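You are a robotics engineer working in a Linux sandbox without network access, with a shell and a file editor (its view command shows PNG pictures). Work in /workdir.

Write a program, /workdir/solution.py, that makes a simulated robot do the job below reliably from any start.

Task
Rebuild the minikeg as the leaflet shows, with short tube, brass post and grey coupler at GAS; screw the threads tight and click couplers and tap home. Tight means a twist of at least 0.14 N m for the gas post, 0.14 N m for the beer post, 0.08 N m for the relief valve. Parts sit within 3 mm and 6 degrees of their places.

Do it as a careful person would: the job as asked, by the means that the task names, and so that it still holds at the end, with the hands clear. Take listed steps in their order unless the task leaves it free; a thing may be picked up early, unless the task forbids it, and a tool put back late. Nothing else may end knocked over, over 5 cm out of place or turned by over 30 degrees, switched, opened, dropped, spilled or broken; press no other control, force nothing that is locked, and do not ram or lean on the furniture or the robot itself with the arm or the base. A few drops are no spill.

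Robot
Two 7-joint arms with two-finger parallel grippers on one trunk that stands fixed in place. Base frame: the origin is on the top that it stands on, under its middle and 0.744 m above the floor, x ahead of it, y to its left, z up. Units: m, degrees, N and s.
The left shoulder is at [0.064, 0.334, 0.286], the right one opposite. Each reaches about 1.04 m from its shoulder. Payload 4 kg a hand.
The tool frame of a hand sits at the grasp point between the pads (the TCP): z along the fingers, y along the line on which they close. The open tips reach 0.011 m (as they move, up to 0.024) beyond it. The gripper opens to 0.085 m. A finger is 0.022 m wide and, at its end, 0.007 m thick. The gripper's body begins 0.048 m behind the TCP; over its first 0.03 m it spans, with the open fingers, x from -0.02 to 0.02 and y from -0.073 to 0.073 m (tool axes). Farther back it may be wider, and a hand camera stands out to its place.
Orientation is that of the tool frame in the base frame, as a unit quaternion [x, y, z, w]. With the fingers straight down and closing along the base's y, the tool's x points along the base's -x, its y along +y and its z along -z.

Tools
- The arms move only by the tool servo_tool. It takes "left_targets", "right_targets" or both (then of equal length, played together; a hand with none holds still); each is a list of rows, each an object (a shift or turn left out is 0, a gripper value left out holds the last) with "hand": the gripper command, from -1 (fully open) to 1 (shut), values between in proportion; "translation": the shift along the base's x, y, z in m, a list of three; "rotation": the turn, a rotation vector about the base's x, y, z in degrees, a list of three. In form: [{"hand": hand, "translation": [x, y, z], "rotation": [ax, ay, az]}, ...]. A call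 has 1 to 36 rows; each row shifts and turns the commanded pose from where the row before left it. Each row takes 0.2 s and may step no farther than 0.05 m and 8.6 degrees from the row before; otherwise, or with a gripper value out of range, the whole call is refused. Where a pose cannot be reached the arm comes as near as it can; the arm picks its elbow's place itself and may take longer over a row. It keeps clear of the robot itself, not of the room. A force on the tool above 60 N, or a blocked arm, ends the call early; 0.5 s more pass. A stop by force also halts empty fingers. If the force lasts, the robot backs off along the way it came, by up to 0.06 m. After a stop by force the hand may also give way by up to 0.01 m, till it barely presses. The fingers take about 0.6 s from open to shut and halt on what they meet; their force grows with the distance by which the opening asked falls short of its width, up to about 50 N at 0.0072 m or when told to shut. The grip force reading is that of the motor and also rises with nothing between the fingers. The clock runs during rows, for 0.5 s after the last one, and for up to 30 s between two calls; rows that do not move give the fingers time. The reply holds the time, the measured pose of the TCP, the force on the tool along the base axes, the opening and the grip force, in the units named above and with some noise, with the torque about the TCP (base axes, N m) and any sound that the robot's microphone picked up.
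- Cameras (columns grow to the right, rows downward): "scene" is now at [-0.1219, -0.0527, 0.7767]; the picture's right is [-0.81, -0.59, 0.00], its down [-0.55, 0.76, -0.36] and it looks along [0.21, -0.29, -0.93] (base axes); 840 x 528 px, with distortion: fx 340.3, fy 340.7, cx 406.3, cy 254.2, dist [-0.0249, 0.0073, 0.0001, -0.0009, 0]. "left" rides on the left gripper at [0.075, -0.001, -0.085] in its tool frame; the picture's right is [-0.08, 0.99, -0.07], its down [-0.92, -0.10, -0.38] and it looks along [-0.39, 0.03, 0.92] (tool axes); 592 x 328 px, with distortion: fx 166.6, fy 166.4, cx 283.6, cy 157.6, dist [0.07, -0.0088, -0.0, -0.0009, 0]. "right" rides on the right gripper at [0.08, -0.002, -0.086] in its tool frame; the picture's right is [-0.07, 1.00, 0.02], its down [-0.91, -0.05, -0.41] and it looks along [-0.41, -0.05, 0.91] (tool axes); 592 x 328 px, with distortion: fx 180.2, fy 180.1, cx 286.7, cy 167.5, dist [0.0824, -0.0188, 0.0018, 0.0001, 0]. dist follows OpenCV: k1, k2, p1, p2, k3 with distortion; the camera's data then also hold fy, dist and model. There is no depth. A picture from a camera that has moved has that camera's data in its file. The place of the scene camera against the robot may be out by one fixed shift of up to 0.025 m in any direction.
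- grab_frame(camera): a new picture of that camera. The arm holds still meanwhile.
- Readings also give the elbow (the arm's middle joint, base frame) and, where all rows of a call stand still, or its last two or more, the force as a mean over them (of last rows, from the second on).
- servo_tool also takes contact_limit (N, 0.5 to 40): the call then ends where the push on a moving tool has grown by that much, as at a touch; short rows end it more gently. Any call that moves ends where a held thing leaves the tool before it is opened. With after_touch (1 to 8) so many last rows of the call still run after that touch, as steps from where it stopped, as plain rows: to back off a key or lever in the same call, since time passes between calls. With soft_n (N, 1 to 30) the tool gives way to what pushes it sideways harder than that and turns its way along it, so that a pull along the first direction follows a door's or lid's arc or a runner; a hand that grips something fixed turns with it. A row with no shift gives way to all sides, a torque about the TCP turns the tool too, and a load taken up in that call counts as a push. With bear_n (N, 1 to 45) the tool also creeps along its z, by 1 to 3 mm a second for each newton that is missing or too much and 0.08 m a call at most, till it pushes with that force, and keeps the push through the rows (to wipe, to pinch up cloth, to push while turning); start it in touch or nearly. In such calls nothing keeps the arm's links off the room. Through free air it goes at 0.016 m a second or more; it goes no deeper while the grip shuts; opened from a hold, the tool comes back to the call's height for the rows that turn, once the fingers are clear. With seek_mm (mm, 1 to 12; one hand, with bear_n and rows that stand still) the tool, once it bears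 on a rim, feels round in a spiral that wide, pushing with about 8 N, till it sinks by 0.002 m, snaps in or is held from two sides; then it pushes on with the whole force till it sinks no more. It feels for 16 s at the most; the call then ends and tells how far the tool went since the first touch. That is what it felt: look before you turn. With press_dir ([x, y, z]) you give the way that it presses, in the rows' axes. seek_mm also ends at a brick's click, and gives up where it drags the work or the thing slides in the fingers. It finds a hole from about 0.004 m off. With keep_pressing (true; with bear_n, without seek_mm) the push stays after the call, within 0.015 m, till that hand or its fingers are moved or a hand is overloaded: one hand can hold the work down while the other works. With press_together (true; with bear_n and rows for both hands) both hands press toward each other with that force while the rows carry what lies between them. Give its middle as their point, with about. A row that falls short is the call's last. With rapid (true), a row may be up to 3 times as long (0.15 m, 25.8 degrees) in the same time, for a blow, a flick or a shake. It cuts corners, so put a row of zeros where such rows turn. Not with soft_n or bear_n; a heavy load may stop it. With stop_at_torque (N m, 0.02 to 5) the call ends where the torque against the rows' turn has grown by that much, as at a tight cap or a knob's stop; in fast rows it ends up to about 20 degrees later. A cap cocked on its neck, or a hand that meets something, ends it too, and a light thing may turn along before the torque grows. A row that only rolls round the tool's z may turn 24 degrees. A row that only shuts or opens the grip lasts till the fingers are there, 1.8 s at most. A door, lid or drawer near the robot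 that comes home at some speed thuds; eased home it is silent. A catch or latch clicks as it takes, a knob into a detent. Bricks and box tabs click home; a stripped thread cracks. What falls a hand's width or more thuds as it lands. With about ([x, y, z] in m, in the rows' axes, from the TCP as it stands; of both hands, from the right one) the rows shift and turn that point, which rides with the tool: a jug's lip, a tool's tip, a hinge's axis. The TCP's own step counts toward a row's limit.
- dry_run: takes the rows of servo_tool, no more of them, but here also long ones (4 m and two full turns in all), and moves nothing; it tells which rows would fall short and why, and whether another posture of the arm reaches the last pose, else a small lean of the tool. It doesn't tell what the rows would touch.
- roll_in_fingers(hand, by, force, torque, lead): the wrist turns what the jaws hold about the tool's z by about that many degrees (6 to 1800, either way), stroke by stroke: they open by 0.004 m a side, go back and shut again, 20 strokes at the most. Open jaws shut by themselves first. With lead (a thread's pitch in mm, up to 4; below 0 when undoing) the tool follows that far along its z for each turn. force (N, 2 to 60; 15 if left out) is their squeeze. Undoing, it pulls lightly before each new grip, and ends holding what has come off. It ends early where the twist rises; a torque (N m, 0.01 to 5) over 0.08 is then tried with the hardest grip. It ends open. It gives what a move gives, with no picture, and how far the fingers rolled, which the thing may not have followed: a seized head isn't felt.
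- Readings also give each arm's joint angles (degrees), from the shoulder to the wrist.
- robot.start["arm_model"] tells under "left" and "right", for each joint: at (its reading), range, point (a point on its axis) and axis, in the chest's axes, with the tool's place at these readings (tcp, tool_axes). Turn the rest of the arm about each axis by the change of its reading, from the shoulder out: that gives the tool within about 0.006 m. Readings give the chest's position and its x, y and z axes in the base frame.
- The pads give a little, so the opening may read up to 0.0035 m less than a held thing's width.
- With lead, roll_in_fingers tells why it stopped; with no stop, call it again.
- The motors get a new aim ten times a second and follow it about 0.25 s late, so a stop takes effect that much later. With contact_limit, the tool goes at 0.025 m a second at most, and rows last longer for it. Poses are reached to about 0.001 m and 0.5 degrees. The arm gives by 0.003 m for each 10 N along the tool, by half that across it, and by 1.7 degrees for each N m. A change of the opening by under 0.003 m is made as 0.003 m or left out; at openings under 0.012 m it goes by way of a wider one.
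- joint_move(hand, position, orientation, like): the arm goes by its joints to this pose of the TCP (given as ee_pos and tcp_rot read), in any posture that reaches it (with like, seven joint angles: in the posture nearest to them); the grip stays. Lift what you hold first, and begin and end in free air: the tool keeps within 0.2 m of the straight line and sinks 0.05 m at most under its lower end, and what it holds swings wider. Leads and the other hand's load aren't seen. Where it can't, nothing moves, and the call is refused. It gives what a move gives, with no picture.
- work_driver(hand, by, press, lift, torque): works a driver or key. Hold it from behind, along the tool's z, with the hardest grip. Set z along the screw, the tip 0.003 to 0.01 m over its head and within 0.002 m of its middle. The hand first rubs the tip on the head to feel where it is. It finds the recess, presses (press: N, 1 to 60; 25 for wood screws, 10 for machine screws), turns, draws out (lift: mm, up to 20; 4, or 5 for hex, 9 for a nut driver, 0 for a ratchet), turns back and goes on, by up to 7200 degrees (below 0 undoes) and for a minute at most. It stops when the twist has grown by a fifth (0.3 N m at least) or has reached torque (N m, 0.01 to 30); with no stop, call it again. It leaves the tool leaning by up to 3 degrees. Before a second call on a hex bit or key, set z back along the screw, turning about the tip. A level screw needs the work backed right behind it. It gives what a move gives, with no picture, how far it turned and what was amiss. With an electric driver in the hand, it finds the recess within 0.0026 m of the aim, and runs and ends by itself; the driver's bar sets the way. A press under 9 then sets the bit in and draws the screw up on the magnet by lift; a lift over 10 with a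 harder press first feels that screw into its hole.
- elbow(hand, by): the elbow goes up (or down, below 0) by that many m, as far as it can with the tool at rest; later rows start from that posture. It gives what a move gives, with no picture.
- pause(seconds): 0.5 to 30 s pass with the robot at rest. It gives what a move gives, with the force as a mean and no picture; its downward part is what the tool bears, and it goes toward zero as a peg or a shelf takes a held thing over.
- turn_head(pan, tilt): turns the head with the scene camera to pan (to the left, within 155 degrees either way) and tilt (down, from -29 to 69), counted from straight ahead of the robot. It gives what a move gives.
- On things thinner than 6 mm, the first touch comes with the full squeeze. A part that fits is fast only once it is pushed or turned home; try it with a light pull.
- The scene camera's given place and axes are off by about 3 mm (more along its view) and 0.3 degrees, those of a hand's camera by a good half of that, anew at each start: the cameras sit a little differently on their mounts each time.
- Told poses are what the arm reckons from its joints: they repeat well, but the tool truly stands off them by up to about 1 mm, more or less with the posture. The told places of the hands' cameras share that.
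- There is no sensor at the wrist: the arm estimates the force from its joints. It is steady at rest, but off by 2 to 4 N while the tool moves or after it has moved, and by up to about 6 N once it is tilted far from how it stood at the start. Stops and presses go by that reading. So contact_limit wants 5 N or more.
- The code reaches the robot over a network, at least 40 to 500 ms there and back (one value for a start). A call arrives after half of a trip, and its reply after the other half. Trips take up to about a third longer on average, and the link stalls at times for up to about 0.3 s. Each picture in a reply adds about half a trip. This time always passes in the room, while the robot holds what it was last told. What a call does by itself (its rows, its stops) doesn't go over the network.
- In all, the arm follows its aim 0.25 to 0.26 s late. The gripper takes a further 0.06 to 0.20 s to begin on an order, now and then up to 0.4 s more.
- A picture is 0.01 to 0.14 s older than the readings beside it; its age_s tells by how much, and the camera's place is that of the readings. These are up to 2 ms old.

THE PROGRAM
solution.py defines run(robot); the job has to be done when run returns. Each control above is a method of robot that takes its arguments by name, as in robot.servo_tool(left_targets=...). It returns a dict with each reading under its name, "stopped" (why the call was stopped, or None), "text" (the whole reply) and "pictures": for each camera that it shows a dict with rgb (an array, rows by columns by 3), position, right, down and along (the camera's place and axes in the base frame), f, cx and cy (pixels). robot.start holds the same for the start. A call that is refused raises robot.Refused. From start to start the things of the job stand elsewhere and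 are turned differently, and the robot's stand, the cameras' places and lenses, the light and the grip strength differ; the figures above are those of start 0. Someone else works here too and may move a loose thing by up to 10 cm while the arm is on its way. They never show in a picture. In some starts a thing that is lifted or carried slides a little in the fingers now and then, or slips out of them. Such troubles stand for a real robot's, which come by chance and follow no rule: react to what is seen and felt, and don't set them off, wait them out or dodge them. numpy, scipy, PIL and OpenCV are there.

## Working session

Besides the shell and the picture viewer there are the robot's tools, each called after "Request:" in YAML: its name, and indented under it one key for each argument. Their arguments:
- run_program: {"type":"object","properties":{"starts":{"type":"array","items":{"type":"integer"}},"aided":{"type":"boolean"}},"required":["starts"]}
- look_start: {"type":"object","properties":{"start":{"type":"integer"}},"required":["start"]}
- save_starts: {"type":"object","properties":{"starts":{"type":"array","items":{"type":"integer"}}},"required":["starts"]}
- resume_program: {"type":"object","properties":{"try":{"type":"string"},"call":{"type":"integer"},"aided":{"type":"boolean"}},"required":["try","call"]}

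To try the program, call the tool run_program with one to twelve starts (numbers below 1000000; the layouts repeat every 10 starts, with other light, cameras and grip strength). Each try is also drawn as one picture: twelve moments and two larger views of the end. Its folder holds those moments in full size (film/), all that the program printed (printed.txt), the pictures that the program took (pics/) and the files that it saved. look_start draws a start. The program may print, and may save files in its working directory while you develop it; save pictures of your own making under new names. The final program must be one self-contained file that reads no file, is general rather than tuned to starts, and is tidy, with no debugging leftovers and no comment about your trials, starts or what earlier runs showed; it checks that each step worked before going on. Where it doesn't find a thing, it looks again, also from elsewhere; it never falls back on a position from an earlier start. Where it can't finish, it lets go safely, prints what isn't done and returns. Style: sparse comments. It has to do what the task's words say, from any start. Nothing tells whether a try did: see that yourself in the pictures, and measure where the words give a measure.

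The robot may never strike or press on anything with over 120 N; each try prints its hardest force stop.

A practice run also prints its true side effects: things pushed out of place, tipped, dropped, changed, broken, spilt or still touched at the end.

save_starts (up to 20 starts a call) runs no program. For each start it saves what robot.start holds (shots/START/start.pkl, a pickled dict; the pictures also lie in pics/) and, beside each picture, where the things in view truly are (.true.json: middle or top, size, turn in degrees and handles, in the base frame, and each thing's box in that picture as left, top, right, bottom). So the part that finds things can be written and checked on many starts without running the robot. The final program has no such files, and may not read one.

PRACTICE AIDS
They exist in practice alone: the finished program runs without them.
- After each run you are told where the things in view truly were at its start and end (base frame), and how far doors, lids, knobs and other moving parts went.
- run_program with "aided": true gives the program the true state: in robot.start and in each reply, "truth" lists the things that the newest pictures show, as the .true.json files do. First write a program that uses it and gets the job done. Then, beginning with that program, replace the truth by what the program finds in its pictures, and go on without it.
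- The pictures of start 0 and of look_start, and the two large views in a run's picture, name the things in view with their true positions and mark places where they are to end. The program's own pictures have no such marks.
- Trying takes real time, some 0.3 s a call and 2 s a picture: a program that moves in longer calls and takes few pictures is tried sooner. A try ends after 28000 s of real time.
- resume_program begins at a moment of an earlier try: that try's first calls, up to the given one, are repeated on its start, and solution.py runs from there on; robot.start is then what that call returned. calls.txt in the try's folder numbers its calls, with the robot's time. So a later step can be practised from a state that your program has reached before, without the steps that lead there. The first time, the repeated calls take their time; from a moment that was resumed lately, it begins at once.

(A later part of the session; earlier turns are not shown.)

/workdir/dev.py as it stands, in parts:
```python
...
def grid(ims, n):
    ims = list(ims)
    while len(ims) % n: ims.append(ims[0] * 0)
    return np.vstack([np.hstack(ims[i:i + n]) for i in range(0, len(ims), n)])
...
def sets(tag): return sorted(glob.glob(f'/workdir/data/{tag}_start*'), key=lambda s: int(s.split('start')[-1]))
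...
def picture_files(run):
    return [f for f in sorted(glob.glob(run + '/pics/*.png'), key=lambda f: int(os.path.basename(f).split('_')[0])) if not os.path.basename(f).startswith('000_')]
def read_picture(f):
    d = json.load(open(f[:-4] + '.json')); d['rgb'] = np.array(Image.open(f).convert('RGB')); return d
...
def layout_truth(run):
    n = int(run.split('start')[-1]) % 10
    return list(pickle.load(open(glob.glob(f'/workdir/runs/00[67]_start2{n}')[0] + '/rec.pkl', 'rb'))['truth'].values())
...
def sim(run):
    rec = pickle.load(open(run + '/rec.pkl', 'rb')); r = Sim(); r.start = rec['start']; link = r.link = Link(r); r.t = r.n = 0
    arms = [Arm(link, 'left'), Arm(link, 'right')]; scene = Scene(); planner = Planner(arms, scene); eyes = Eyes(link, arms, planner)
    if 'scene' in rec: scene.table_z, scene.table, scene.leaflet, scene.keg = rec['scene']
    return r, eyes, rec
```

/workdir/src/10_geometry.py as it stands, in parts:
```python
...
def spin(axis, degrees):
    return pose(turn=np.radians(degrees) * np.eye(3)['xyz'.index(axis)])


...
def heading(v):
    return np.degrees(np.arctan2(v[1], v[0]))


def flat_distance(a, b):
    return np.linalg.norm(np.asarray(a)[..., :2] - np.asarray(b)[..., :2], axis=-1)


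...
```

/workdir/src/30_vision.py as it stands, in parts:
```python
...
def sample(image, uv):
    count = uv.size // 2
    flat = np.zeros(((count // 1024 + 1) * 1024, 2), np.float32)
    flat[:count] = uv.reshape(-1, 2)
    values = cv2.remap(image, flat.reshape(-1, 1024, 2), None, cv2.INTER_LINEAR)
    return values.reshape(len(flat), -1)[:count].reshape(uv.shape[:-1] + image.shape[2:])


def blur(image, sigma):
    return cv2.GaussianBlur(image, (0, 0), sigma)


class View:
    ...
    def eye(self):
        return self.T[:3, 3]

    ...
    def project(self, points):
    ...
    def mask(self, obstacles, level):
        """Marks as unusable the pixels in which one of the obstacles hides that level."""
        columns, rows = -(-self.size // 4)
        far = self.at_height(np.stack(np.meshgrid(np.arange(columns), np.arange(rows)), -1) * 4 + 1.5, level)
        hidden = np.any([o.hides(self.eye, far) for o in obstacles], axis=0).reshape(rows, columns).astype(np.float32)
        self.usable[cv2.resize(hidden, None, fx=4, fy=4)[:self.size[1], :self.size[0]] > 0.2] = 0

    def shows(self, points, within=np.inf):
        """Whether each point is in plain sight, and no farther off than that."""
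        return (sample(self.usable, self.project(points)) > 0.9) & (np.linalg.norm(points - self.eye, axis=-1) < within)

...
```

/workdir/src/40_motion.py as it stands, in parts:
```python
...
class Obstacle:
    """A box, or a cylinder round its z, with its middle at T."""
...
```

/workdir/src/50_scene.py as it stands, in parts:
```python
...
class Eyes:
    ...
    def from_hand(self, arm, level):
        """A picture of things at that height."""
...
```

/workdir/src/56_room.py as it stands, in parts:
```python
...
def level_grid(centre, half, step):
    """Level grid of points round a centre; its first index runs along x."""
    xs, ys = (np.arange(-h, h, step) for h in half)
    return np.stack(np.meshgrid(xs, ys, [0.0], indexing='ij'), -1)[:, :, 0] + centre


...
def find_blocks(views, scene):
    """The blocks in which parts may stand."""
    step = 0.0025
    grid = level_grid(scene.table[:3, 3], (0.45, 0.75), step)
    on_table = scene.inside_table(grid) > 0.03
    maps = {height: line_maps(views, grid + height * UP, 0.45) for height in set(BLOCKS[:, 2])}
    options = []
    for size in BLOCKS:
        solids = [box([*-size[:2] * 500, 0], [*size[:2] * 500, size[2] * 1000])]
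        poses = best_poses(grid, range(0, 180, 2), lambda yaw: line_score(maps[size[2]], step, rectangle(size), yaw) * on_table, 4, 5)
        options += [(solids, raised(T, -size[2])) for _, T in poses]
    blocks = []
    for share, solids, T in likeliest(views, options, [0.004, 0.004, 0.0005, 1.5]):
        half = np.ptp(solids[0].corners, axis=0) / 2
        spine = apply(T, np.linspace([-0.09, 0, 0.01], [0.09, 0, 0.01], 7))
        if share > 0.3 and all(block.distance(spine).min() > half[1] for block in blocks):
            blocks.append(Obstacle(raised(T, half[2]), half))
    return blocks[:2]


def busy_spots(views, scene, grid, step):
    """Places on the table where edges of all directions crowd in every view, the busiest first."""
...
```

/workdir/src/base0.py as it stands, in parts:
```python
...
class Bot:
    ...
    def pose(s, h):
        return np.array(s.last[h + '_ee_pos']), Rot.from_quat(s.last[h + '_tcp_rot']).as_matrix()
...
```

Request:
run_program:
  starts: [30,31,32,33,34,35,36,37,38,39]
  aided: true

```text
start 30: the program ran to its end; ended at 290 s after 140 calls; force stops 0; side effects: none; picture: runs/016_start30/film.png
truly, at the start (base frame, m): party minikeg middle [0.229, -0.302, 0.074], turned 93.0 degrees; short dip tube middle [0.399, -0.039, 0.018], turned 142.0 degrees; poppet middle [0.22, -0.729, 0.017], turned -68.0 degrees; long dip tube middle [0.104, -0.127, 0.064], turned 119.0 degrees; poppet middle [0.143, -0.079, 0.05], turned -162.0 degrees; gas post middle [0.285, -0.021, 0.009], turned 136.0 degrees; gas coupler middle [0.333, -0.595, 0.009], turned -132.0 degrees; beer post middle [0.362, -0.512, 0.009], turned 157.0 degrees; beer coupler middle [0.286, -0.472, 0.012], turned 132.0 degrees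; relief valve middle [0.359, -0.386, 0.006], turned -67.0 degrees; keg tap middle [0.198, -0.043, 0.058], turned 51.0 degrees; low oak block middle [0.177, -0.631, 0.006], turned 54.0 degrees
truly, at the end (base frame, m): party minikeg middle [0.229, -0.302, 0.074], turned 93.0 degrees; short dip tube middle [0.399, -0.039, 0.018], turned 142.0 degrees; poppet middle [0.22, -0.729, 0.017], turned -68.0 degrees; long dip tube middle [0.104, -0.127, 0.064], turned 119.0 degrees; poppet middle [0.143, -0.079, 0.05], turned -162.0 degrees; gas post middle [0.285, -0.021, 0.009], turned 136.0 degrees; beer coupler middle [0.286, -0.472, 0.012], turned 132.0 degrees; relief valve middle [0.359, -0.386, 0.006], turned -67.0 degrees; keg tap middle [0.198, -0.043, 0.058], turned 51.0 degrees; high oak block middle [0.143, -0.079, 0.016], turned 51.0 degrees
table 0.5312010253362865 [ 0.07639423 -0.29972208 -0.0042429 ] -1.6453872291049025
leaflet 0.7323896848859947 [-0.01540376 -0.64800797 -0.00414374] -4.843376289451999
room 82.5 7 [ 229.9 -301.4   -4. ]
leaflet error [ 1.  0. -0.]
survey 208.1 19

start 31: the program ran to its end; ended at 276 s after 135 calls; force stops 0; side effects: none; picture: runs/016_start31/film.png
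truly, at the start (base frame, m): party minikeg middle [0.305, -0.256, 0.07], turned -64.0 degrees; short dip tube middle [0.271, -0.548, 0.014], turned 42.0 degrees; poppet middle [0.346, -0.613, 0.013], turned -1.0 degrees; long dip tube middle [0.187, 0.004, 0.06], turned 29.0 degrees; poppet middle [0.224, 0.054, 0.046], turned -93.0 degrees; gas post middle [0.317, -0.086, 0.005], turned -164.0 degrees; gas coupler middle [0.229, -0.516, 0.005], turned -96.0 degrees; beer post middle [0.333, -0.511, 0.005], turned 151.0 degrees; beer coupler middle [0.409, -0.007, 0.008], turned -40.0 degrees; keg tap middle [0.277, 0.092, 0.054], turned 54.0 degrees; high oak block middle [0.224, 0.054, 0.012], turned 54.0 degrees
truly, at the end (base frame, m): party minikeg middle [0.305, -0.256, 0.07], turned -64.0 degrees; long dip tube middle [0.187, 0.004, 0.06], turned 29.0 degrees; poppet middle [0.224, 0.054, 0.046], turned -93.0 degrees; gas post middle [0.317, -0.086, 0.005], turned -164.0 degrees; beer coupler middle [0.409, -0.007, 0.008], turned -40.0 degrees; relief valve middle [0.111, -0.401, 0.002], turned 177.0 degrees; keg tap middle [0.277, 0.092, 0.054], turned 54.0 degrees; high oak block middle [0.224, 0.054, 0.012], turned 54.0 degrees
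table 0.48729935879690595 [ 0.06840682 -0.25126627 -0.00747152] -5.23463515648376
leaflet 0.676704751471326 [-0.05508409 -0.43773661 -0.007388  ] 1.1489884026681156
room 84.5 7 [ 305.2 -255.6   -7.2]
leaflet error [ 2. -0. -0.]
survey 181.6 19

start 32: the program ran to its end; ended at 358 s after 141 calls; force stops 0; side effects: none; picture: runs/016_start32/film.png
truly, at the start (base frame, m): party minikeg middle [0.292, -0.299, 0.073], turned 107.0 degrees; short dip tube middle [0.278, -0.547, 0.018], turned -153.0 degrees; poppet middle [0.222, -0.738, 0.016], turned -128.0 degrees; long dip tube middle [0.192, -0.117, 0.063], turned 99.0 degrees; poppet middle [0.162, -0.062, 0.049], turned -154.0 degrees; gas post middle [0.308, -0.474, 0.009], turned 142.0 degrees; gas coupler middle [0.354, -0.558, 0.008], turned -134.0 degrees; beer post middle [0.311, -0.028, 0.009], turned -65.0 degrees; beer coupler middle [0.303, 0.054, 0.011], turned 33.0 degrees; keg tap middle [0.15, 0.002, 0.057], turned 119.0 degrees; low oak block middle [0.148, -0.623, 0.026], turned 59.0 degrees
truly, at the end (base frame, m): party minikeg middle [0.292, -0.299, 0.073], turned 107.0 degrees; short dip tube middle [0.278, -0.547, 0.018], turned -153.0 degrees; poppet middle [0.222, -0.738, 0.016], turned -128.0 degrees; long dip tube middle [0.192, -0.117, 0.063], turned 99.0 degrees; poppet middle [0.162, -0.062, 0.049], turned -154.0 degrees; gas post middle [0.308, -0.474, 0.009], turned 142.0 degrees; gas coupler middle [0.354, -0.558, 0.008], turned -134.0 degrees; beer post middle [0.311, -0.028, 0.009], turned -65.0 degrees; beer coupler middle [0.303, 0.054, 0.011], turned 33.0 degrees; relief valve middle [0.143, -0.46, 0.006], turned 125.0 degrees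; keg tap middle [0.15, 0.002, 0.057], turned 119.0 degrees; high oak block middle [0.162, -0.062, 0.016], turned 119.0 degrees; low oak block middle [0.148, -0.623, 0.026], turned 59.0 degrees; leaflet middle [-0.075, -0.602, 0.128], turned 94.0 degrees
table 0.4840241161272597 [ 0.07738092 -0.31079731 -0.0046045 ] 1.247919104402623
leaflet 0.6161359412539636 [ 0.02324844 -0.59333463 -0.00446925] 4.288076267236004
room 95.3 8 [ 292.8 -298.5   -4.5]
leaflet error [2. 2. 0.]
survey 224.1 21

start 33: the program ran to its end; ended at 356 s after 167 calls; force stops 0; side effects: none; picture: runs/016_start33/film.png
truly, at the start (base frame, m): party minikeg middle [0.22, -0.076, 0.077], turned -103.0 degrees; short dip tube middle [0.138, 0.267, 0.021], turned -143.0 degrees; poppet middle [0.162, 0.225, 0.005], turned 93.0 degrees; long dip tube middle [0.221, -0.327, 0.067], turned -170.0 degrees; poppet middle [0.251, -0.381, 0.053], turned 23.0 degrees; gas post middle [0.034, 0.098, 0.012], turned -1.0 degrees; gas coupler middle [0.012, 0.212, 0.012], turned -31.0 degrees; beer post middle [0.007, -0.158, 0.012], turned -6.0 degrees; beer coupler middle [0.133, -0.262, 0.015], turned -6.0 degrees; relief valve middle [0.189, 0.086, 0.009], turned -126.0 degrees; keg tap middle [0.263, -0.445, 0.061], turned -61.0 degrees; leaflet middle [0.487, 0.192, 0.132], turned -90.0 degrees; high oak block middle [0.251, -0.381, 0.019], turned -61.0 degrees
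truly, at the end (base frame, m): party minikeg middle [0.22, -0.076, 0.077], turned -103.0 degrees; short dip tube middle [0.138, 0.267, 0.021], turned -143.0 degrees; poppet middle [0.162, 0.225, 0.005], turned 93.0 degrees; long dip tube middle [0.221, -0.327, 0.067], turned -170.0 degrees; gas post middle [0.034, 0.098, 0.012], turned -1.0 degrees; gas coupler middle [0.012, 0.212, 0.012], turned -31.0 degrees; beer post middle [0.018, -0.237, 0.012], turned -6.0 degrees; beer coupler middle [0.133, -0.262, 0.015], turned -6.0 degrees; relief valve middle [0.189, 0.086, 0.009], turned -126.0 degrees; low oak block middle [0.24, 0.185, 0.009], turned -95.0 degrees; leaflet middle [0.487, 0.192, 0.132], turned -90.0 degrees
table 0.4215500204244645 [ 0.32547257 -0.050515   -0.00181637] 4.318898676126856
leaflet 0.6631137067115105 [ 0.39232913  0.19229855 -0.00188466] 179.78199909198386
room 76.8 7 [220.  -76.2  -1.5]
leaflet error [ 2.  0. -0.]
survey 184.4 23

start 34: the program ran to its end; ended at 323 s after 150 calls; force stops 0; side effects: none; picture: runs/016_start34/film.png
truly, at the start (base frame, m): party minikeg middle [0.276, -0.274, 0.073], turned -146.0 degrees; short dip tube middle [0.043, -0.439, 0.018], turned 72.0 degrees; poppet middle [0.407, -0.655, 0.016], turned 46.0 degrees; long dip tube middle [0.224, -0.08, 0.063], turned -140.0 degrees; poppet middle [0.214, -0.019, 0.049], turned -127.0 degrees; gas post middle [0.334, -0.049, 0.009], turned 22.0 degrees; gas coupler middle [0.288, -0.459, 0.009], turned -175.0 degrees; beer post middle [0.403, -0.465, 0.009], turned -64.0 degrees; beer coupler middle [0.182, 0.114, 0.011], turned 117.0 degrees; relief valve middle [0.441, -0.543, 0.006], turned -101.0 degrees; keg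 tap middle [0.225, 0.045, 0.057], turned 99.0 degrees; low oak block middle [0.212, -0.61, 0.006], turned 147.0 degrees; high oak block middle [0.214, -0.019, 0.016], turned 99.0 degrees
truly, at the end (base frame, m): party minikeg middle [0.276, -0.274, 0.073], turned -146.0 degrees; short dip tube middle [0.043, -0.439, 0.018], turned 72.0 degrees; poppet middle [0.407, -0.655, 0.016], turned 46.0 degrees; long dip tube middle [0.224, -0.08, 0.063], turned -140.0 degrees; poppet middle [0.214, -0.019, 0.049], turned -127.0 degrees; gas post middle [0.334, -0.049, 0.009], turned 22.0 degrees; beer coupler middle [0.182, 0.114, 0.011], turned 117.0 degrees; relief valve middle [0.441, -0.543, 0.006], turned -101.0 degrees; keg tap middle [0.225, 0.045, 0.057], turned 99.0 degrees; high oak block middle [0.214, -0.019, 0.016], turned 99.0 degrees
table 0.5714293578074284 [ 0.0907405  -0.31412478 -0.00545724] 3.613310531822142
leaflet 0.7527442657318646 [ 0.06929956 -0.69527238 -0.00536055] -2.908986005708241
room 81.3 7 [ 275.8 -273.7   -5.2]
leaflet error [ 3. -2. -0.]
survey 221.6 20

start 35: the program ran to its end; ended at 300 s after 157 calls; force stops 0; side effects: none; picture: runs/016_start35/film.png
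truly, at the start (base frame, m): party minikeg middle [0.219, -0.206, 0.076], turned 87.0 degrees; short dip tube middle [0.299, -0.376, 0.02], turned 5.0 degrees; poppet middle [0.181, -0.62, 0.018], turned -155.0 degrees; long dip tube middle [0.171, 0.007, 0.065], turned 41.0 degrees; poppet middle [0.198, 0.063, 0.051], turned 38.0 degrees; gas post middle [0.364, 0.074, 0.011], turned 61.0 degrees; gas coupler middle [0.364, -0.454, 0.011], turned -118.0 degrees; beer post middle [0.385, -0.076, 0.011], turned 95.0 degrees; beer coupler middle [0.397, -0.319, 0.014], turned -111.0 degrees; relief valve middle [0.243, -0.364, 0.008], turned 58.0 degrees; keg tap middle [0.242, 0.111, 0.059], turned 65.0 degrees; high oak block middle [0.198, 0.063, 0.018], turned 65.0 degrees; low oak block middle [0.096, -0.485, 0.008], turned 41.0 degrees
truly, at the end (base frame, m): party minikeg middle [0.219, -0.206, 0.076], turned 87.0 degrees; short dip tube middle [0.299, -0.376, 0.02], turned 5.0 degrees; long dip tube middle [0.171, 0.007, 0.065], turned 41.0 degrees; poppet middle [0.198, 0.063, 0.051], turned 38.0 degrees; gas post middle [0.364, 0.074, 0.011], turned 61.0 degrees; gas coupler middle [0.364, -0.454, 0.011], turned -118.0 degrees; beer post middle [0.385, -0.076, 0.011], turned 95.0 degrees; beer coupler middle [0.397, -0.319, 0.014], turned -111.0 degrees; relief valve middle [0.243, -0.364, 0.008], turned 58.0 degrees; keg tap middle [0.242, 0.111, 0.059], turned 65.0 degrees; high oak block middle [0.198, 0.063, 0.018], turned 65.0 degrees
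table 0.5053794950073208 [ 0.07123872 -0.18494222 -0.00297979] -5.1262578445722164
leaflet 0.6530783268146934 [-0.06104421 -0.47580057 -0.00289041] -6.674306278582346
room 75.9 7 [ 219.7 -206.1   -2.7]
leaflet error [ 3. -0. -0.]
survey 206.2 21

start 36: the program ran to its end; ended at 319 s after 150 calls; force stops 0; side effects: none; picture: runs/016_start36/film.png
truly, at the start (base frame, m): party minikeg middle [0.236, -0.266, 0.073], turned 98.0 degrees; short dip tube middle [0.326, -0.634, 0.017], turned 37.0 degrees; poppet middle [0.448, -0.34, 0.016], turned -17.0 degrees; long dip tube middle [0.171, -0.073, 0.063], turned 169.0 degrees; poppet middle [0.207, -0.022, 0.049], turned -140.0 degrees; gas post middle [0.329, -0.144, 0.008], turned -35.0 degrees; gas coupler middle [0.337, -0.425, 0.008], turned 16.0 degrees; beer post middle [0.418, 0.005, 0.008], turned -36.0 degrees; beer coupler middle [0.368, -0.556, 0.011], turned 72.0 degrees; relief valve middle [0.364, -0.503, 0.005], turned -27.0 degrees; keg tap middle [0.259, 0.017, 0.057], turned 55.0 degrees; low oak block middle [0.254, -0.574, 0.005], turned 87.0 degrees; high oak block middle [0.207, -0.022, 0.015], turned 55.0 degrees
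truly, at the end (base frame, m): party minikeg middle [0.236, -0.266, 0.073], turned 98.0 degrees; poppet middle [0.448, -0.34, 0.016], turned -17.0 degrees; long dip tube middle [0.171, -0.073, 0.063], turned 169.0 degrees; poppet middle [0.207, -0.022, 0.049], turned -140.0 degrees; gas post middle [0.389, -0.071, 0.008], turned -30.0 degrees; gas coupler middle [0.337, -0.425, 0.008], turned 16.0 degrees; relief valve middle [0.364, -0.503, 0.005], turned -27.0 degrees; keg tap middle [0.259, 0.017, 0.057], turned 55.0 degrees; high oak block middle [0.207, -0.022, 0.015], turned 55.0 degrees
table 0.5925185864591654 [ 0.13550546 -0.29928896 -0.0022906 ] -1.3885126528268252
leaflet 0.674173973842773 [ 0.04620855 -0.62889529 -0.0020996 ] -0.06637011495611635
room 83.7 6 [ 236.6 -266.1   -2.1]
leaflet error [ 2. -1.  0.]
survey 222.9 22

start 37: the program ran to its end; ended at 308 s after 152 calls; force stops 0; side effects: none; picture: runs/016_start37/film.png
truly, at the start (base frame, m): party minikeg middle [0.265, -0.3, 0.074], turned -143.0 degrees; short dip tube middle [0.264, -0.664, 0.019], turned 165.0 degrees; poppet middle [0.385, -0.557, 0.017], turned -100.0 degrees; long dip tube middle [0.194, -0.083, 0.064], turned 100.0 degrees; poppet middle [0.181, -0.023, 0.05], turned 79.0 degrees; gas post middle [0.353, 0.056, 0.01], turned -160.0 degrees; gas coupler middle [0.361, -0.617, 0.009], turned -18.0 degrees; beer post middle [0.317, -0.069, 0.01], turned 177.0 degrees; beer coupler middle [0.427, -0.536, 0.012], turned 69.0 degrees; relief valve middle [0.111, -0.475, 0.007], turned 23.0 degrees; keg tap middle [0.187, 0.042, 0.058], turned 102.0 degrees; low oak block middle [0.198, -0.56, 0.007], turned 61.0 degrees; leaflet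 middle [-0.079, -0.623, 0.129], turned 85.0 degrees
truly, at the end (base frame, m): party minikeg middle [0.265, -0.3, 0.074], turned -143.0 degrees; short dip tube middle [0.264, -0.664, 0.019], turned 165.0 degrees; poppet middle [0.385, -0.557, 0.017], turned -100.0 degrees; long dip tube middle [0.194, -0.083, 0.064], turned 100.0 degrees; poppet middle [0.181, -0.023, 0.05], turned 79.0 degrees; gas post middle [0.353, 0.056, 0.01], turned -160.0 degrees; gas coupler middle [0.361, -0.617, 0.009], turned -18.0 degrees; beer post middle [0.317, -0.069, 0.01], turned 177.0 degrees; beer coupler middle [0.427, -0.536, 0.012], turned 69.0 degrees; relief valve middle [0.111, -0.475, 0.007], turned 23.0 degrees; keg tap middle [0.187, 0.042, 0.058], turned 102.0 degrees; high oak block middle [0.181, -0.023, 0.017], turned 102.0 degrees; low oak block middle [0.198, -0.56, 0.007], turned 61.0 degrees; leaflet middle [-0.079, -0.623, 0.129], turned 85.0 degrees
table 0.48268264638901476 [ 0.08861009 -0.26888875 -0.00272499] -0.31784969433047
leaflet 0.7208888646901601 [ 0.01798497 -0.63251649 -0.00265894] -4.94064570089663
room 77.5 5 [ 265.2 -299.7   -2.6]
leaflet error [ 1. -1. -0.]
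survey 206.0 19

start 38: the program ran to its end; ended at 299 s after 147 calls; force stops 0; side effects: none; picture: runs/016_start38/film.png
truly, at the start (base frame, m): party minikeg middle [0.29, -0.29, 0.075], turned -22.0 degrees; poppet middle [0.336, -0.583, 0.018], turned 178.0 degrees; long dip tube middle [0.226, -0.065, 0.065], turned -52.0 degrees; poppet middle [0.223, -0.003, 0.051], turned 152.0 degrees; gas post middle [0.465, -0.489, 0.01], turned -64.0 degrees; gas coupler middle [0.392, -0.602, 0.01], turned 79.0 degrees; beer post middle [0.373, -0.003, 0.01], turned -40.0 degrees; beer coupler middle [0.354, 0.113, 0.013], turned -35.0 degrees; relief valve middle [0.465, -0.605, 0.007], turned -47.0 degrees; keg tap middle [0.239, 0.06, 0.059], turned 94.0 degrees; low oak block middle [0.26, -0.588, 0.007], turned 85.0 degrees; high oak block middle [0.223, -0.003, 0.017], turned 94.0 degrees
truly, at the end (base frame, m): party minikeg middle [0.29, -0.29, 0.075], turned -22.0 degrees; poppet middle [0.336, -0.583, 0.018], turned 178.0 degrees; long dip tube middle [0.226, -0.065, 0.065], turned -52.0 degrees; poppet middle [0.223, -0.003, 0.051], turned 152.0 degrees; gas post middle [0.465, -0.489, 0.01], turned -64.0 degrees; gas coupler middle [0.392, -0.602, 0.01], turned 79.0 degrees; beer post middle [0.303, -0.016, 0.01], turned -42.0 degrees; beer coupler middle [0.354, 0.113, 0.013], turned -35.0 degrees; relief valve middle [0.465, -0.605, 0.007], turned -47.0 degrees; keg tap middle [0.239, 0.06, 0.059], turned 94.0 degrees; high oak block middle [0.223, -0.003, 0.017], turned 94.0 degrees
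table 0.4895094810734352 [ 0.15175395 -0.29961309 -0.00259384] 2.067117270183624
leaflet 0.5514761750564301 [ 0.15012533 -0.6104001  -0.00249982] 4.096116386935099
room 81.7 7 [ 290.4 -289.3   -2.3]
leaflet error [ 4. -0. -0.]
survey 207.1 22

start 39: the program ran to its end; ended at 344 s after 157 calls; force stops 0; side effects: none; picture: runs/016_start39/film.png
truly, at the start (base frame, m): party minikeg middle [0.299, -0.28, 0.073], turned 57.0 degrees; poppet middle [0.268, -0.66, 0.016], turned -53.0 degrees; long dip tube middle [0.223, -0.04, 0.063], turned 2.0 degrees; poppet middle [0.199, 0.016, 0.049], turned 169.0 degrees; gas post middle [0.38, 0.026, 0.008], turned 52.0 degrees; gas coupler middle [0.463, -0.592, 0.008], turned -171.0 degrees; beer post middle [0.422, -0.066, 0.008], turned -23.0 degrees; beer coupler middle [0.407, -0.475, 0.011], turned -131.0 degrees; relief valve middle [0.481, -0.478, 0.005], turned -171.0 degrees; keg tap middle [0.192, 0.081, 0.057], turned 113.0 degrees; low oak block middle [0.307, -0.525, 0.025], turned 79.0 degrees
truly, at the end (base frame, m): party minikeg middle [0.299, -0.28, 0.073], turned 57.0 degrees; short dip tube middle [0.177, -0.537, 0.017], turned -176.0 degrees; poppet middle [0.268, -0.66, 0.016], turned -53.0 degrees; long dip tube middle [0.223, -0.04, 0.063], turned 2.0 degrees; poppet middle [0.199, 0.016, 0.049], turned 169.0 degrees; gas post middle [0.38, 0.026, 0.008], turned 52.0 degrees; beer post middle [0.422, -0.066, 0.008], turned -23.0 degrees; keg tap middle [0.192, 0.081, 0.057], turned 113.0 degrees; high oak block middle [0.199, 0.016, 0.015], turned 113.0 degrees
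table 0.6133327047090338 [ 0.15156162 -0.28299885 -0.00512646] 1.6128471284550199
leaflet 0.6810334075886324 [ 0.14989841 -0.64905108 -0.00506585] 4.0673757424211265
room 86.4 6 [ 299.3 -280.    -5. ]
leaflet error [ 1. -1. -0.]
survey 252.0 24
```

```bash
cd /workdir; for n in 30 31 32 33 34 35 36 37 38 39; do mkdir -p data/016_start$n; cp -r runs/016_start$n/{pics,rec.pkl,printed.txt,calls.txt} data/016_start$n/; done; du -sh data
python3 - <<'E'
p='dev.py'; s=open(p).read()
s+='''
def load_new(run, want=lambda p: True):
    """views of an e5 data set, masked as the program would; and the scene"""
    r, eyes, rec = sim(run); files = picture_files(run); assert len(files) == len(rec['pics']); out = []
    for a in eyes.arms: a.camera_fix = rec['fix'][a.name]
    for f, p in zip(files, rec['pics']):
        if p['camera'] == 'scene' or not want(p): continue
        eyes.link.readings.update(p['read']); eyes.picture = lambda c: read_picture(f)
        v = eyes.from_hand(eyes.arms[p['camera'] == 'right'], eyes.scene.table_z); v.tag, v.truth, v.file = p['tag'], p['truth'], f; out.append(v)
    return out, eyes.scene
'''
open(p,'w').write(s)
E
cat > t17.py <<'E'
from dev import *
import time
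for run in sets('016')[int(sys.argv[1])::2]:
    V, scene = load_new(run, lambda p: p['tag'] in ('keg', 'survey')); truth = layout_truth(run)
    t0 = time.time(); scene.blocks = find_blocks(V, scene); t1 = time.time()
    print(run[-2:], 'time', round(t1 - t0, 1))
    for b in scene.blocks:
        t = min([t for t in truth if 'block' in t['name']], key=lambda t: flat_distance(t['centre'], b.T[:3, 3]))
        print('  ', t['name'], t['tilt'], (b.T[:3, 3] - t['centre']) * 1000, round((heading(b.T[:3, 0]) - t['yaw'] + 90) % 180 - 90, 1), b.half * 2000)
    step = 0.002; g = level_grid([*scene.table[:2, 3], scene.table_z + 0.015], (0.45, 0.75), step)
    S = busy_spots(V, scene, g, step)
    parts = [t for t in truth if 'block' not in t['name'] and t['name'] not in ('leaflet', 'party minikeg')]
    print('  ', ' '.join('%s%.0f:%.2f' % (lambda t: (t['name'].replace(' ', '')[:5] if flat_distance(t['centre'], p) < 0.035 else '??', flat_distance(t['centre'], p) * 1000, s))(min(parts, key=lambda t: flat_distance(t['centre'], p))) for s, p in S[:22]), round(time.time() - t1, 1))
E
(python3 t17.py 0 > o1.txt & python3 t17.py 1 > o2.txt; wait); cat o1.txt o2.txt
```

```text
257M	data
30 time 7.7
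   gasco17:3.86 relie7:4.07 beerp4:4.00 beerp20:3.98 gaspo24:3.97 ??120:3.94 poppe1:3.85 ??93:3.90 beerc19:3.72 gaspo23:3.74 gasco24:3.65 gasco17:3.63 ??107:3.77 short6:3.49 ??102:3.44 beerc19:3.38 ??260:3.28 poppe17:3.25 beerp26:3.41 ??36:3.12 ??82:3.34 kegta15:3.23 1.1
32 time 7.3
   low oak block 90 [-18.67 -28.95 -60.7 ] 0.3 [190.  20.  60.]
   high oak block 0 [ -2.78   8.94 -29.08] 0.0 [190.  60.  20.]
   gaspo21:4.17 gaspo7:4.07 beerp24:3.98 beerp21:3.96 relie7:4.03 poppe3:3.92 gasco28:3.85 gasco12:3.70 gasco14:3.72 kegta34:3.60 short5:3.49 beerc18:3.55 longd19:3.45 gaspo24:3.64 ??456:3.50 ??43:3.34 kegta18:3.25 ??216:3.42 beerc21:3.34 ??63:3.30 ??39:3.31 longd34:3.32 1.1
34 time 7.6
   gasco12:3.89 relie7:3.90 beerp24:3.93 gaspo21:3.91 gaspo24:3.80 gaspo25:3.90 poppe1:3.87 gasco24:3.82 gasco18:3.86 beerc19:3.75 beerp21:3.81 ??75:3.58 beerc21:3.54 kegta24:3.31 ??154:3.57 poppe8:3.36 short7:3.31 kegta12:3.27 ??135:3.49 ??164:3.31 ??43:3.25 kegta35:3.31 1.0
36 time 9.1
   low oak block 0 [ -1.3    1.17 -17.07] -0.2 [190.  60.  20.]
   poppe3:4.08 relie7:3.97 relie11:3.91 gaspo20:3.90 beerp21:3.70 ??79:3.87 short6:3.73 ??110:3.83 gasco13:3.78 beerp23:3.72 gaspo24:3.63 ??96:3.71 ??119:3.71 beerc20:3.77 kegta19:3.66 beerc15:3.65 gasco27:3.51 ??326:3.41 ??76:3.51 ??112:3.45 gasco29:3.49 gasco16:3.38 1.2
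38 time 8.3
   low oak block 0 [-427.17 -169.11  -39.59] 6.8 [190.  20.  60.]
   ??72:3.89 beerp22:3.78 poppe2:3.72 ??106:3.75 gaspo20:3.78 relie8:3.74 beerc20:3.79 gasco11:3.67 beerp23:3.60 kegta12:3.45 beerc19:3.62 ??116:3.61 ??52:3.54 ??94:3.61 ??76:3.50 gasco25:3.49 kegta20:3.33 gaspo24:3.57 short6:3.16 ??150:3.32 ??46:3.10 ??59:3.17 1.0
31 time 8.1
   poppe2:3.99 gaspo21:3.97 relie9:3.93 relie12:3.83 beerp23:3.89 beerp6:3.84 ??122:3.84 ??133:3.90 beerc13:3.71 short13:3.73 gasco15:3.76 ??121:3.62 gaspo22:3.62 poppe1:3.49 beerc22:3.59 ??126:3.49 ??99:3.39 ??272:3.32 gasco29:3.36 kegta9:3.18 ??84:3.38 longd8:3.16 1.0
33 time 8.2
   relie7:4.17 gaspo22:4.18 ??62:4.03 beerp21:4.05 ??86:3.94 poppe7:3.72 ??89:3.76 beerc23:3.47 gaspo27:3.62 short3:3.38 gasco9:3.51 poppe2:3.43 kegta21:3.37 kegta25:3.35 ??127:3.57 ??82:3.58 ??73:3.57 poppe19:3.39 gasco29:3.36 beerc18:3.19 beerp27:3.42 ??53:3.09 1.4
35 time 8.2
   relie8:4.10 poppe1:4.02 gaspo21:4.00 ??128:3.96 beerp21:3.92 gaspo6:3.93 beerp27:3.85 gasco13:3.76 ??163:3.84 short3:3.67 gasco27:3.66 ??102:3.75 ??161:3.73 gaspo24:3.64 kegta21:3.39 kegta13:3.50 beerc21:3.56 ??98:3.57 kegta21:3.26 ??148:3.49 ??348:3.34 poppe3:3.28 1.1
37 time 8.7
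   poppe0:4.05 relie10:4.00 ??120:3.95 beerp19:3.80 ??109:3.84 short4:3.80 gasco8:3.75 gaspo20:3.85 ??121:3.70 beerc11:3.63 beerc22:3.53 ??43:3.39 gasco24:3.59 ??135:3.62 ??88:3.59 beerp24:3.46 ??37:3.25 ??108:3.53 kegta6:3.30 ??41:3.25 kegta27:3.28 longd16:3.17 1.2
39 time 9.0
   low oak block 90 [  0.72  -0.53 -59.14] 0.2 [190.  20.  60.]
   poppe2:3.93 gaspo18:3.82 relie9:3.89 gasco17:3.77 gasco13:3.53 short8:3.51 gaspo24:3.54 beerp22:3.51 ??45:3.52 beerp24:3.43 kegta33:3.27 ??436:3.30 beerc16:3.25 beerc17:3.19 kegta7:3.08 ??45:3.04 ??233:3.25 beerc21:3.20 ??432:3.10 ??297:3.13 ??171:3.16 ??262:3.05 1.2
```

```bash
cd /workdir; sed -i 's/options += \[(solids, raised(T, -size\[2\])) for _, T in poses\]/options += [(solids, T) for _, T in poses]/' src/56_room.py
(python3 t17.py 0 > o1.txt & python3 t17.py 1 > o2.txt; wait); cat o1.txt o2.txt
cat > t18.py <<'E'
from dev import *
run = 'data/016_start' + sys.argv[1]
V, scene = load_new(run, lambda p: p['tag'] in ('survey',))
ims = [(v.rgb[..., ::-1] * (0.5 + 0.5 * v.usable[..., None])).astype(np.uint8) for v in V[:12]]
cv2.imwrite('v/a.png', grid(ims, 3))
E
python3 t18.py 30
```

```text
30 time 7.2
   low oak block 0 [ 0.29 -0.33 -0.7 ] -0.0 [190.  60.  20.]
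   high oak block 0 [ 0.09  0.12 -1.02] 0.1 [190.  60.  40.]
   gasco17:3.86 relie7:4.07 beerp4:4.00 beerp20:3.98 gaspo24:3.97 poppe1:3.85 beerc19:3.72 gaspo23:3.74 gasco24:3.65 gasco17:3.63 short6:3.49 beerc19:3.38 ??260:3.28 beerp26:3.41 beerp27:3.40 ??387:3.08 ??191:2.93 ??71:2.84 ??184:2.75 ??50:2.79 ??110:2.92 ??171:3.05 1.1
32 time 7.2
   low oak block 90 [ 0.62 -0.34 -2.27] 0.4 [190.  20.  60.]
   high oak block 0 [ 0.75  0.19 -1.66] -0.1 [190.  60.  40.]
   gaspo21:4.17 gaspo7:4.07 beerp24:3.98 beerp21:3.96 relie7:4.03 poppe3:3.92 gasco28:3.85 gasco12:3.70 gasco14:3.72 short5:3.49 beerc18:3.55 gaspo24:3.64 ??456:3.50 ??216:3.42 beerc21:3.34 ??63:3.30 ??39:3.31 ??191:2.98 ??153:3.07 ??142:2.97 ??184:2.93 ??194:2.91 1.1
34 time 7.4
   low oak block 180 [ 1.47 -0.44 -0.98] -0.3 [190.  60.  20.]
   high oak block 0 [ 0.25 -0.38 -1.6 ] -0.5 [190.  60.  40.]
   gasco12:3.89 relie7:3.90 beerp24:3.93 gaspo21:3.91 gaspo24:3.80 gaspo25:3.90 poppe1:3.87 gasco24:3.82 gasco18:3.86 beerc19:3.75 beerp21:3.81 ??75:3.58 beerc21:3.54 ??154:3.57 short7:3.31 ??43:3.25 ??42:3.18 ??166:3.09 short34:2.88 ??45:3.10 ??70:2.88 ??97:3.07 0.9
36 time 7.8
   low oak block 0 [-1.24  1.88  2.34] -0.3 [190.  60.  20.]
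   high oak block 0 [-0.71 -1.51  3.78] -0.2 [190.  60.  40.]
   poppe3:4.08 relie7:3.97 relie11:3.91 gaspo20:3.90 beerp21:3.70 short6:3.73 gasco13:3.78 beerp23:3.72 gaspo24:3.63 beerc20:3.77 kegta19:3.66 beerc15:3.65 gasco27:3.51 ??326:3.41 gasco29:3.49 gasco16:3.38 ??431:3.25 ??263:3.17 ??221:2.85 ??463:2.90 ??380:2.97 ??315:2.63 1.0
38 time 8.1
   low oak block 0 [ 0.29  0.73 -0.08] -0.4 [190.  60.  20.]
   high oak block 0 [ 0.31  0.54 -0.03] -0.5 [190.  60.  40.]
   beerp22:3.78 poppe2:3.72 gaspo20:3.78 relie8:3.74 beerc20:3.79 gasco11:3.67 beerp23:3.60 beerc19:3.62 gasco25:3.49 gaspo24:3.57 short6:3.16 ??46:3.10 ??233:3.21 ??293:3.07 ??158:3.09 ??43:2.87 ??244:2.84 ??360:2.58 ??372:2.62 ??255:2.74 ??354:2.56 ??69:2.52 1.0
31 time 7.4
   low oak block 0 [ 0.6  -0.24  0.3 ] -0.1 [190.  60.  20.]
   high oak block 0 [-0.73 -0.17  0.52] -0.3 [190.  60.  40.]
   poppe2:3.99 gaspo21:3.97 relie9:3.93 relie12:3.83 beerp23:3.89 beerp6:3.84 beerc13:3.71 short13:3.73 gasco15:3.76 gaspo22:3.62 beerc22:3.59 ??99:3.39 ??272:3.32 gasco29:3.36 gasco29:3.41 ??114:3.36 beerp24:3.25 ??48:3.23 ??45:3.06 ??265:2.99 ??96:2.73 ??330:3.11 1.0
33 time 7.9
   low oak block 0 [-0.14  0.25 -1.42] 0.2 [190.  60.  20.]
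   high oak block 0 [ 0.83  1.06 -1.29] -0.3 [190.  60.  40.]
   relie7:4.17 gaspo22:4.18 beerp21:4.05 poppe7:3.72 beerc23:3.47 gaspo27:3.62 short3:3.38 gasco9:3.51 poppe19:3.39 gasco29:3.36 beerc18:3.19 beerp27:3.42 gasco28:3.15 ??481:3.03 ??258:3.02 ??57:2.80 ??442:2.80 ??114:2.89 ??36:2.71 ??237:2.73 ??157:3.12 ??473:2.88 1.2
35 time 7.8
   high oak block 0 [-0.54  0.68 -1.14] 0.2 [190.  60.  40.]
   low oak block 0 [ 0.61 -0.54 -1.38] 0.3 [190.  60.  20.]
   relie8:4.10 poppe1:4.02 gaspo21:4.00 beerp21:3.92 gaspo6:3.93 beerp27:3.85 gasco13:3.76 short3:3.67 gasco27:3.66 gaspo24:3.64 kegta13:3.50 beerc21:3.56 ??348:3.34 ??45:3.15 ??445:3.15 ??241:3.11 ??47:2.99 ??230:3.11 ??124:3.12 ??290:2.91 ??602:3.15 beerc20:2.91 1.0
37 time 8.0
   low oak block 0 [ 1.34 -0.45 -0.37] 0.1 [190.  60.  20.]
   high oak block 0 [ 0.4   0.51 -0.25] 0.5 [190.  60.  40.]
   poppe0:4.05 relie10:4.00 beerp19:3.80 short4:3.80 gasco8:3.75 gaspo20:3.85 beerc11:3.63 beerc22:3.53 gasco24:3.59 beerp24:3.46 ??41:3.25 gaspo27:3.24 ??213:3.07 ??145:3.08 ??298:2.94 ??171:2.84 ??84:2.72 ??93:2.89 ??328:2.72 ??190:2.74 ??441:2.74 ??313:2.83 1.1
39 time 8.8
   low oak block 90 [0.17 0.1  0.16] 0.2 [190.  20.  60.]
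   high oak block 0 [-0.23  0.36  0.41] 0.2 [190.  60.  40.]
   poppe2:3.93 gaspo18:3.82 relie9:3.89 gasco17:3.77 gasco13:3.53 short8:3.51 gaspo24:3.54 beerp22:3.51 beerp24:3.43 ??436:3.30 beerc16:3.25 beerc17:3.19 ??45:3.04 ??233:3.25 beerc21:3.20 ??432:3.10 ??297:3.13 ??171:3.16 ??262:3.05 ??42:2.90 gasco27:2.79 ??403:2.55 1.1
```

View /workdir/v/a.png

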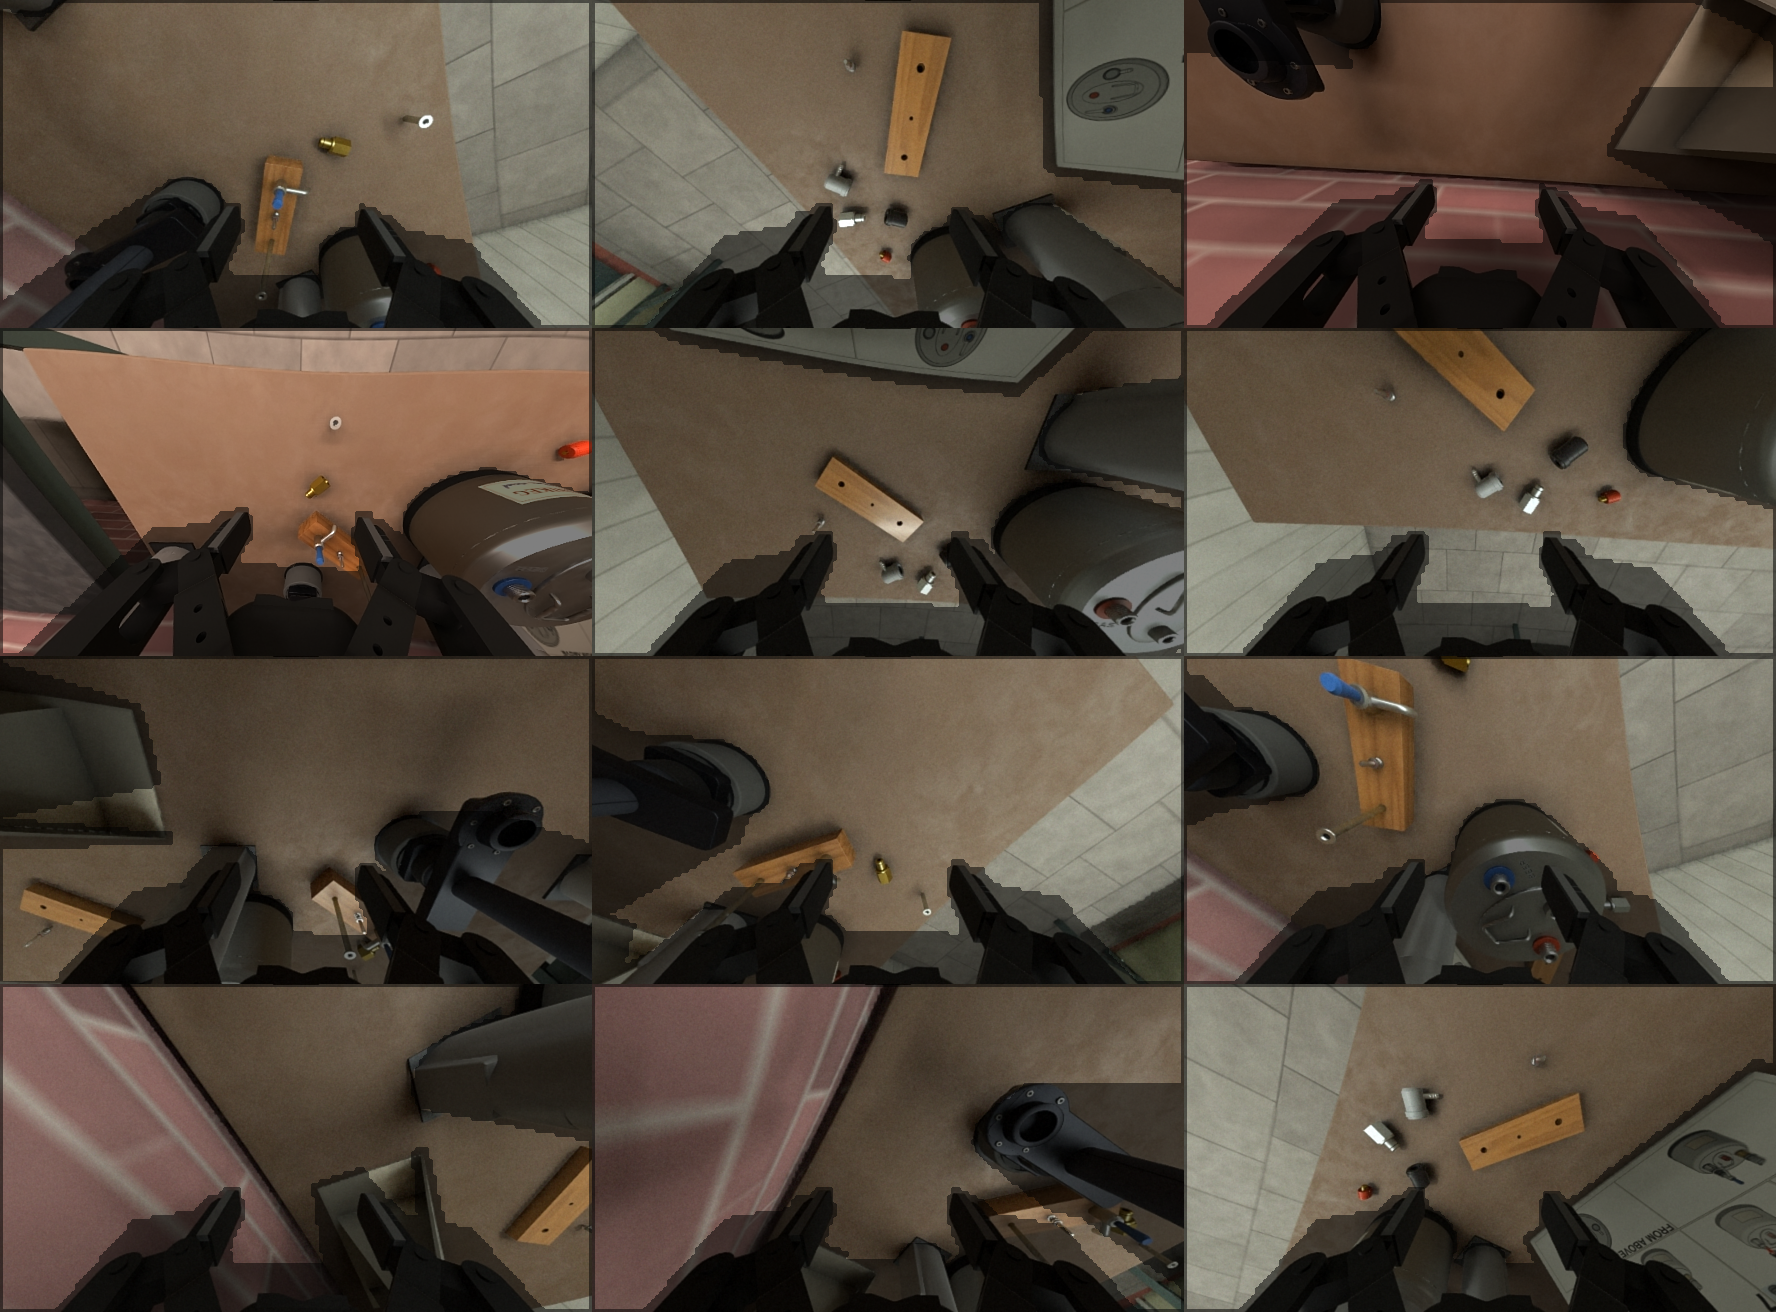

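```bash
cd /workdir; cat > t18.py <<'E'
from dev import *
def score_map(views, scene, grid, step, k=150):
    seen = []; wt = []
    for view in views:
        strength = view.tensor[..., :1] + view.tensor[..., 2:]
        xx, xy, yy = np.moveaxis(blur(view.tensor / (strength + k), 0.008 * view.focal[0] / (view.eye[2] - scene.table_z)), -1, 0)
        corners = (xx + yy) / 2 - 0.8 * np.hypot((xx - yy) / 2, xy)
        ok = view.shows(grid, 0.42); c = sample(corners, view.project(grid))
        base = np.median(c[ok]) + 0.004
        seen.append(np.where(ok, np.log(np.maximum(c + 0.004, base) / base), np.nan))
    return np.nansum(seen, axis=0) / (np.isfinite(seen).sum(0) + 1)
ims = []
for run in sets('016'):
    V, scene = load_new(run, lambda p: p['tag'] in ('keg', 'survey')); truth = layout_truth(run)
    step = 0.0025; g = level_grid([*scene.table[:2, 3], scene.table_z + 0.015], (0.42, 0.65), step)
    scene.blocks = [Obstacle(pose(t['centre']) @ spin('z', t['yaw']) @ spin('x', t['tilt']), np.array(t['size']) / 2) for t in truth if 'block' in t['name']]
    for v in V: v.mask(scene.blocks, scene.table_z)
    s = score_map(V, scene, g, step)
    im = cv2.applyColorMap(np.clip(s * 110, 0, 255).astype(np.uint8), cv2.COLORMAP_JET)
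    for t in truth:
        u = (np.array(t['centre']) - g[0, 0])[:2] / step; cv2.circle(im, (int(u[1]), int(u[0])), 14, (255, 255, 255), 1)
    ims.append(im[:336, :520])
cv2.imwrite('v/a.png', grid(ims, 3))
E
python3 t18.py
```

```text
(no output)
```

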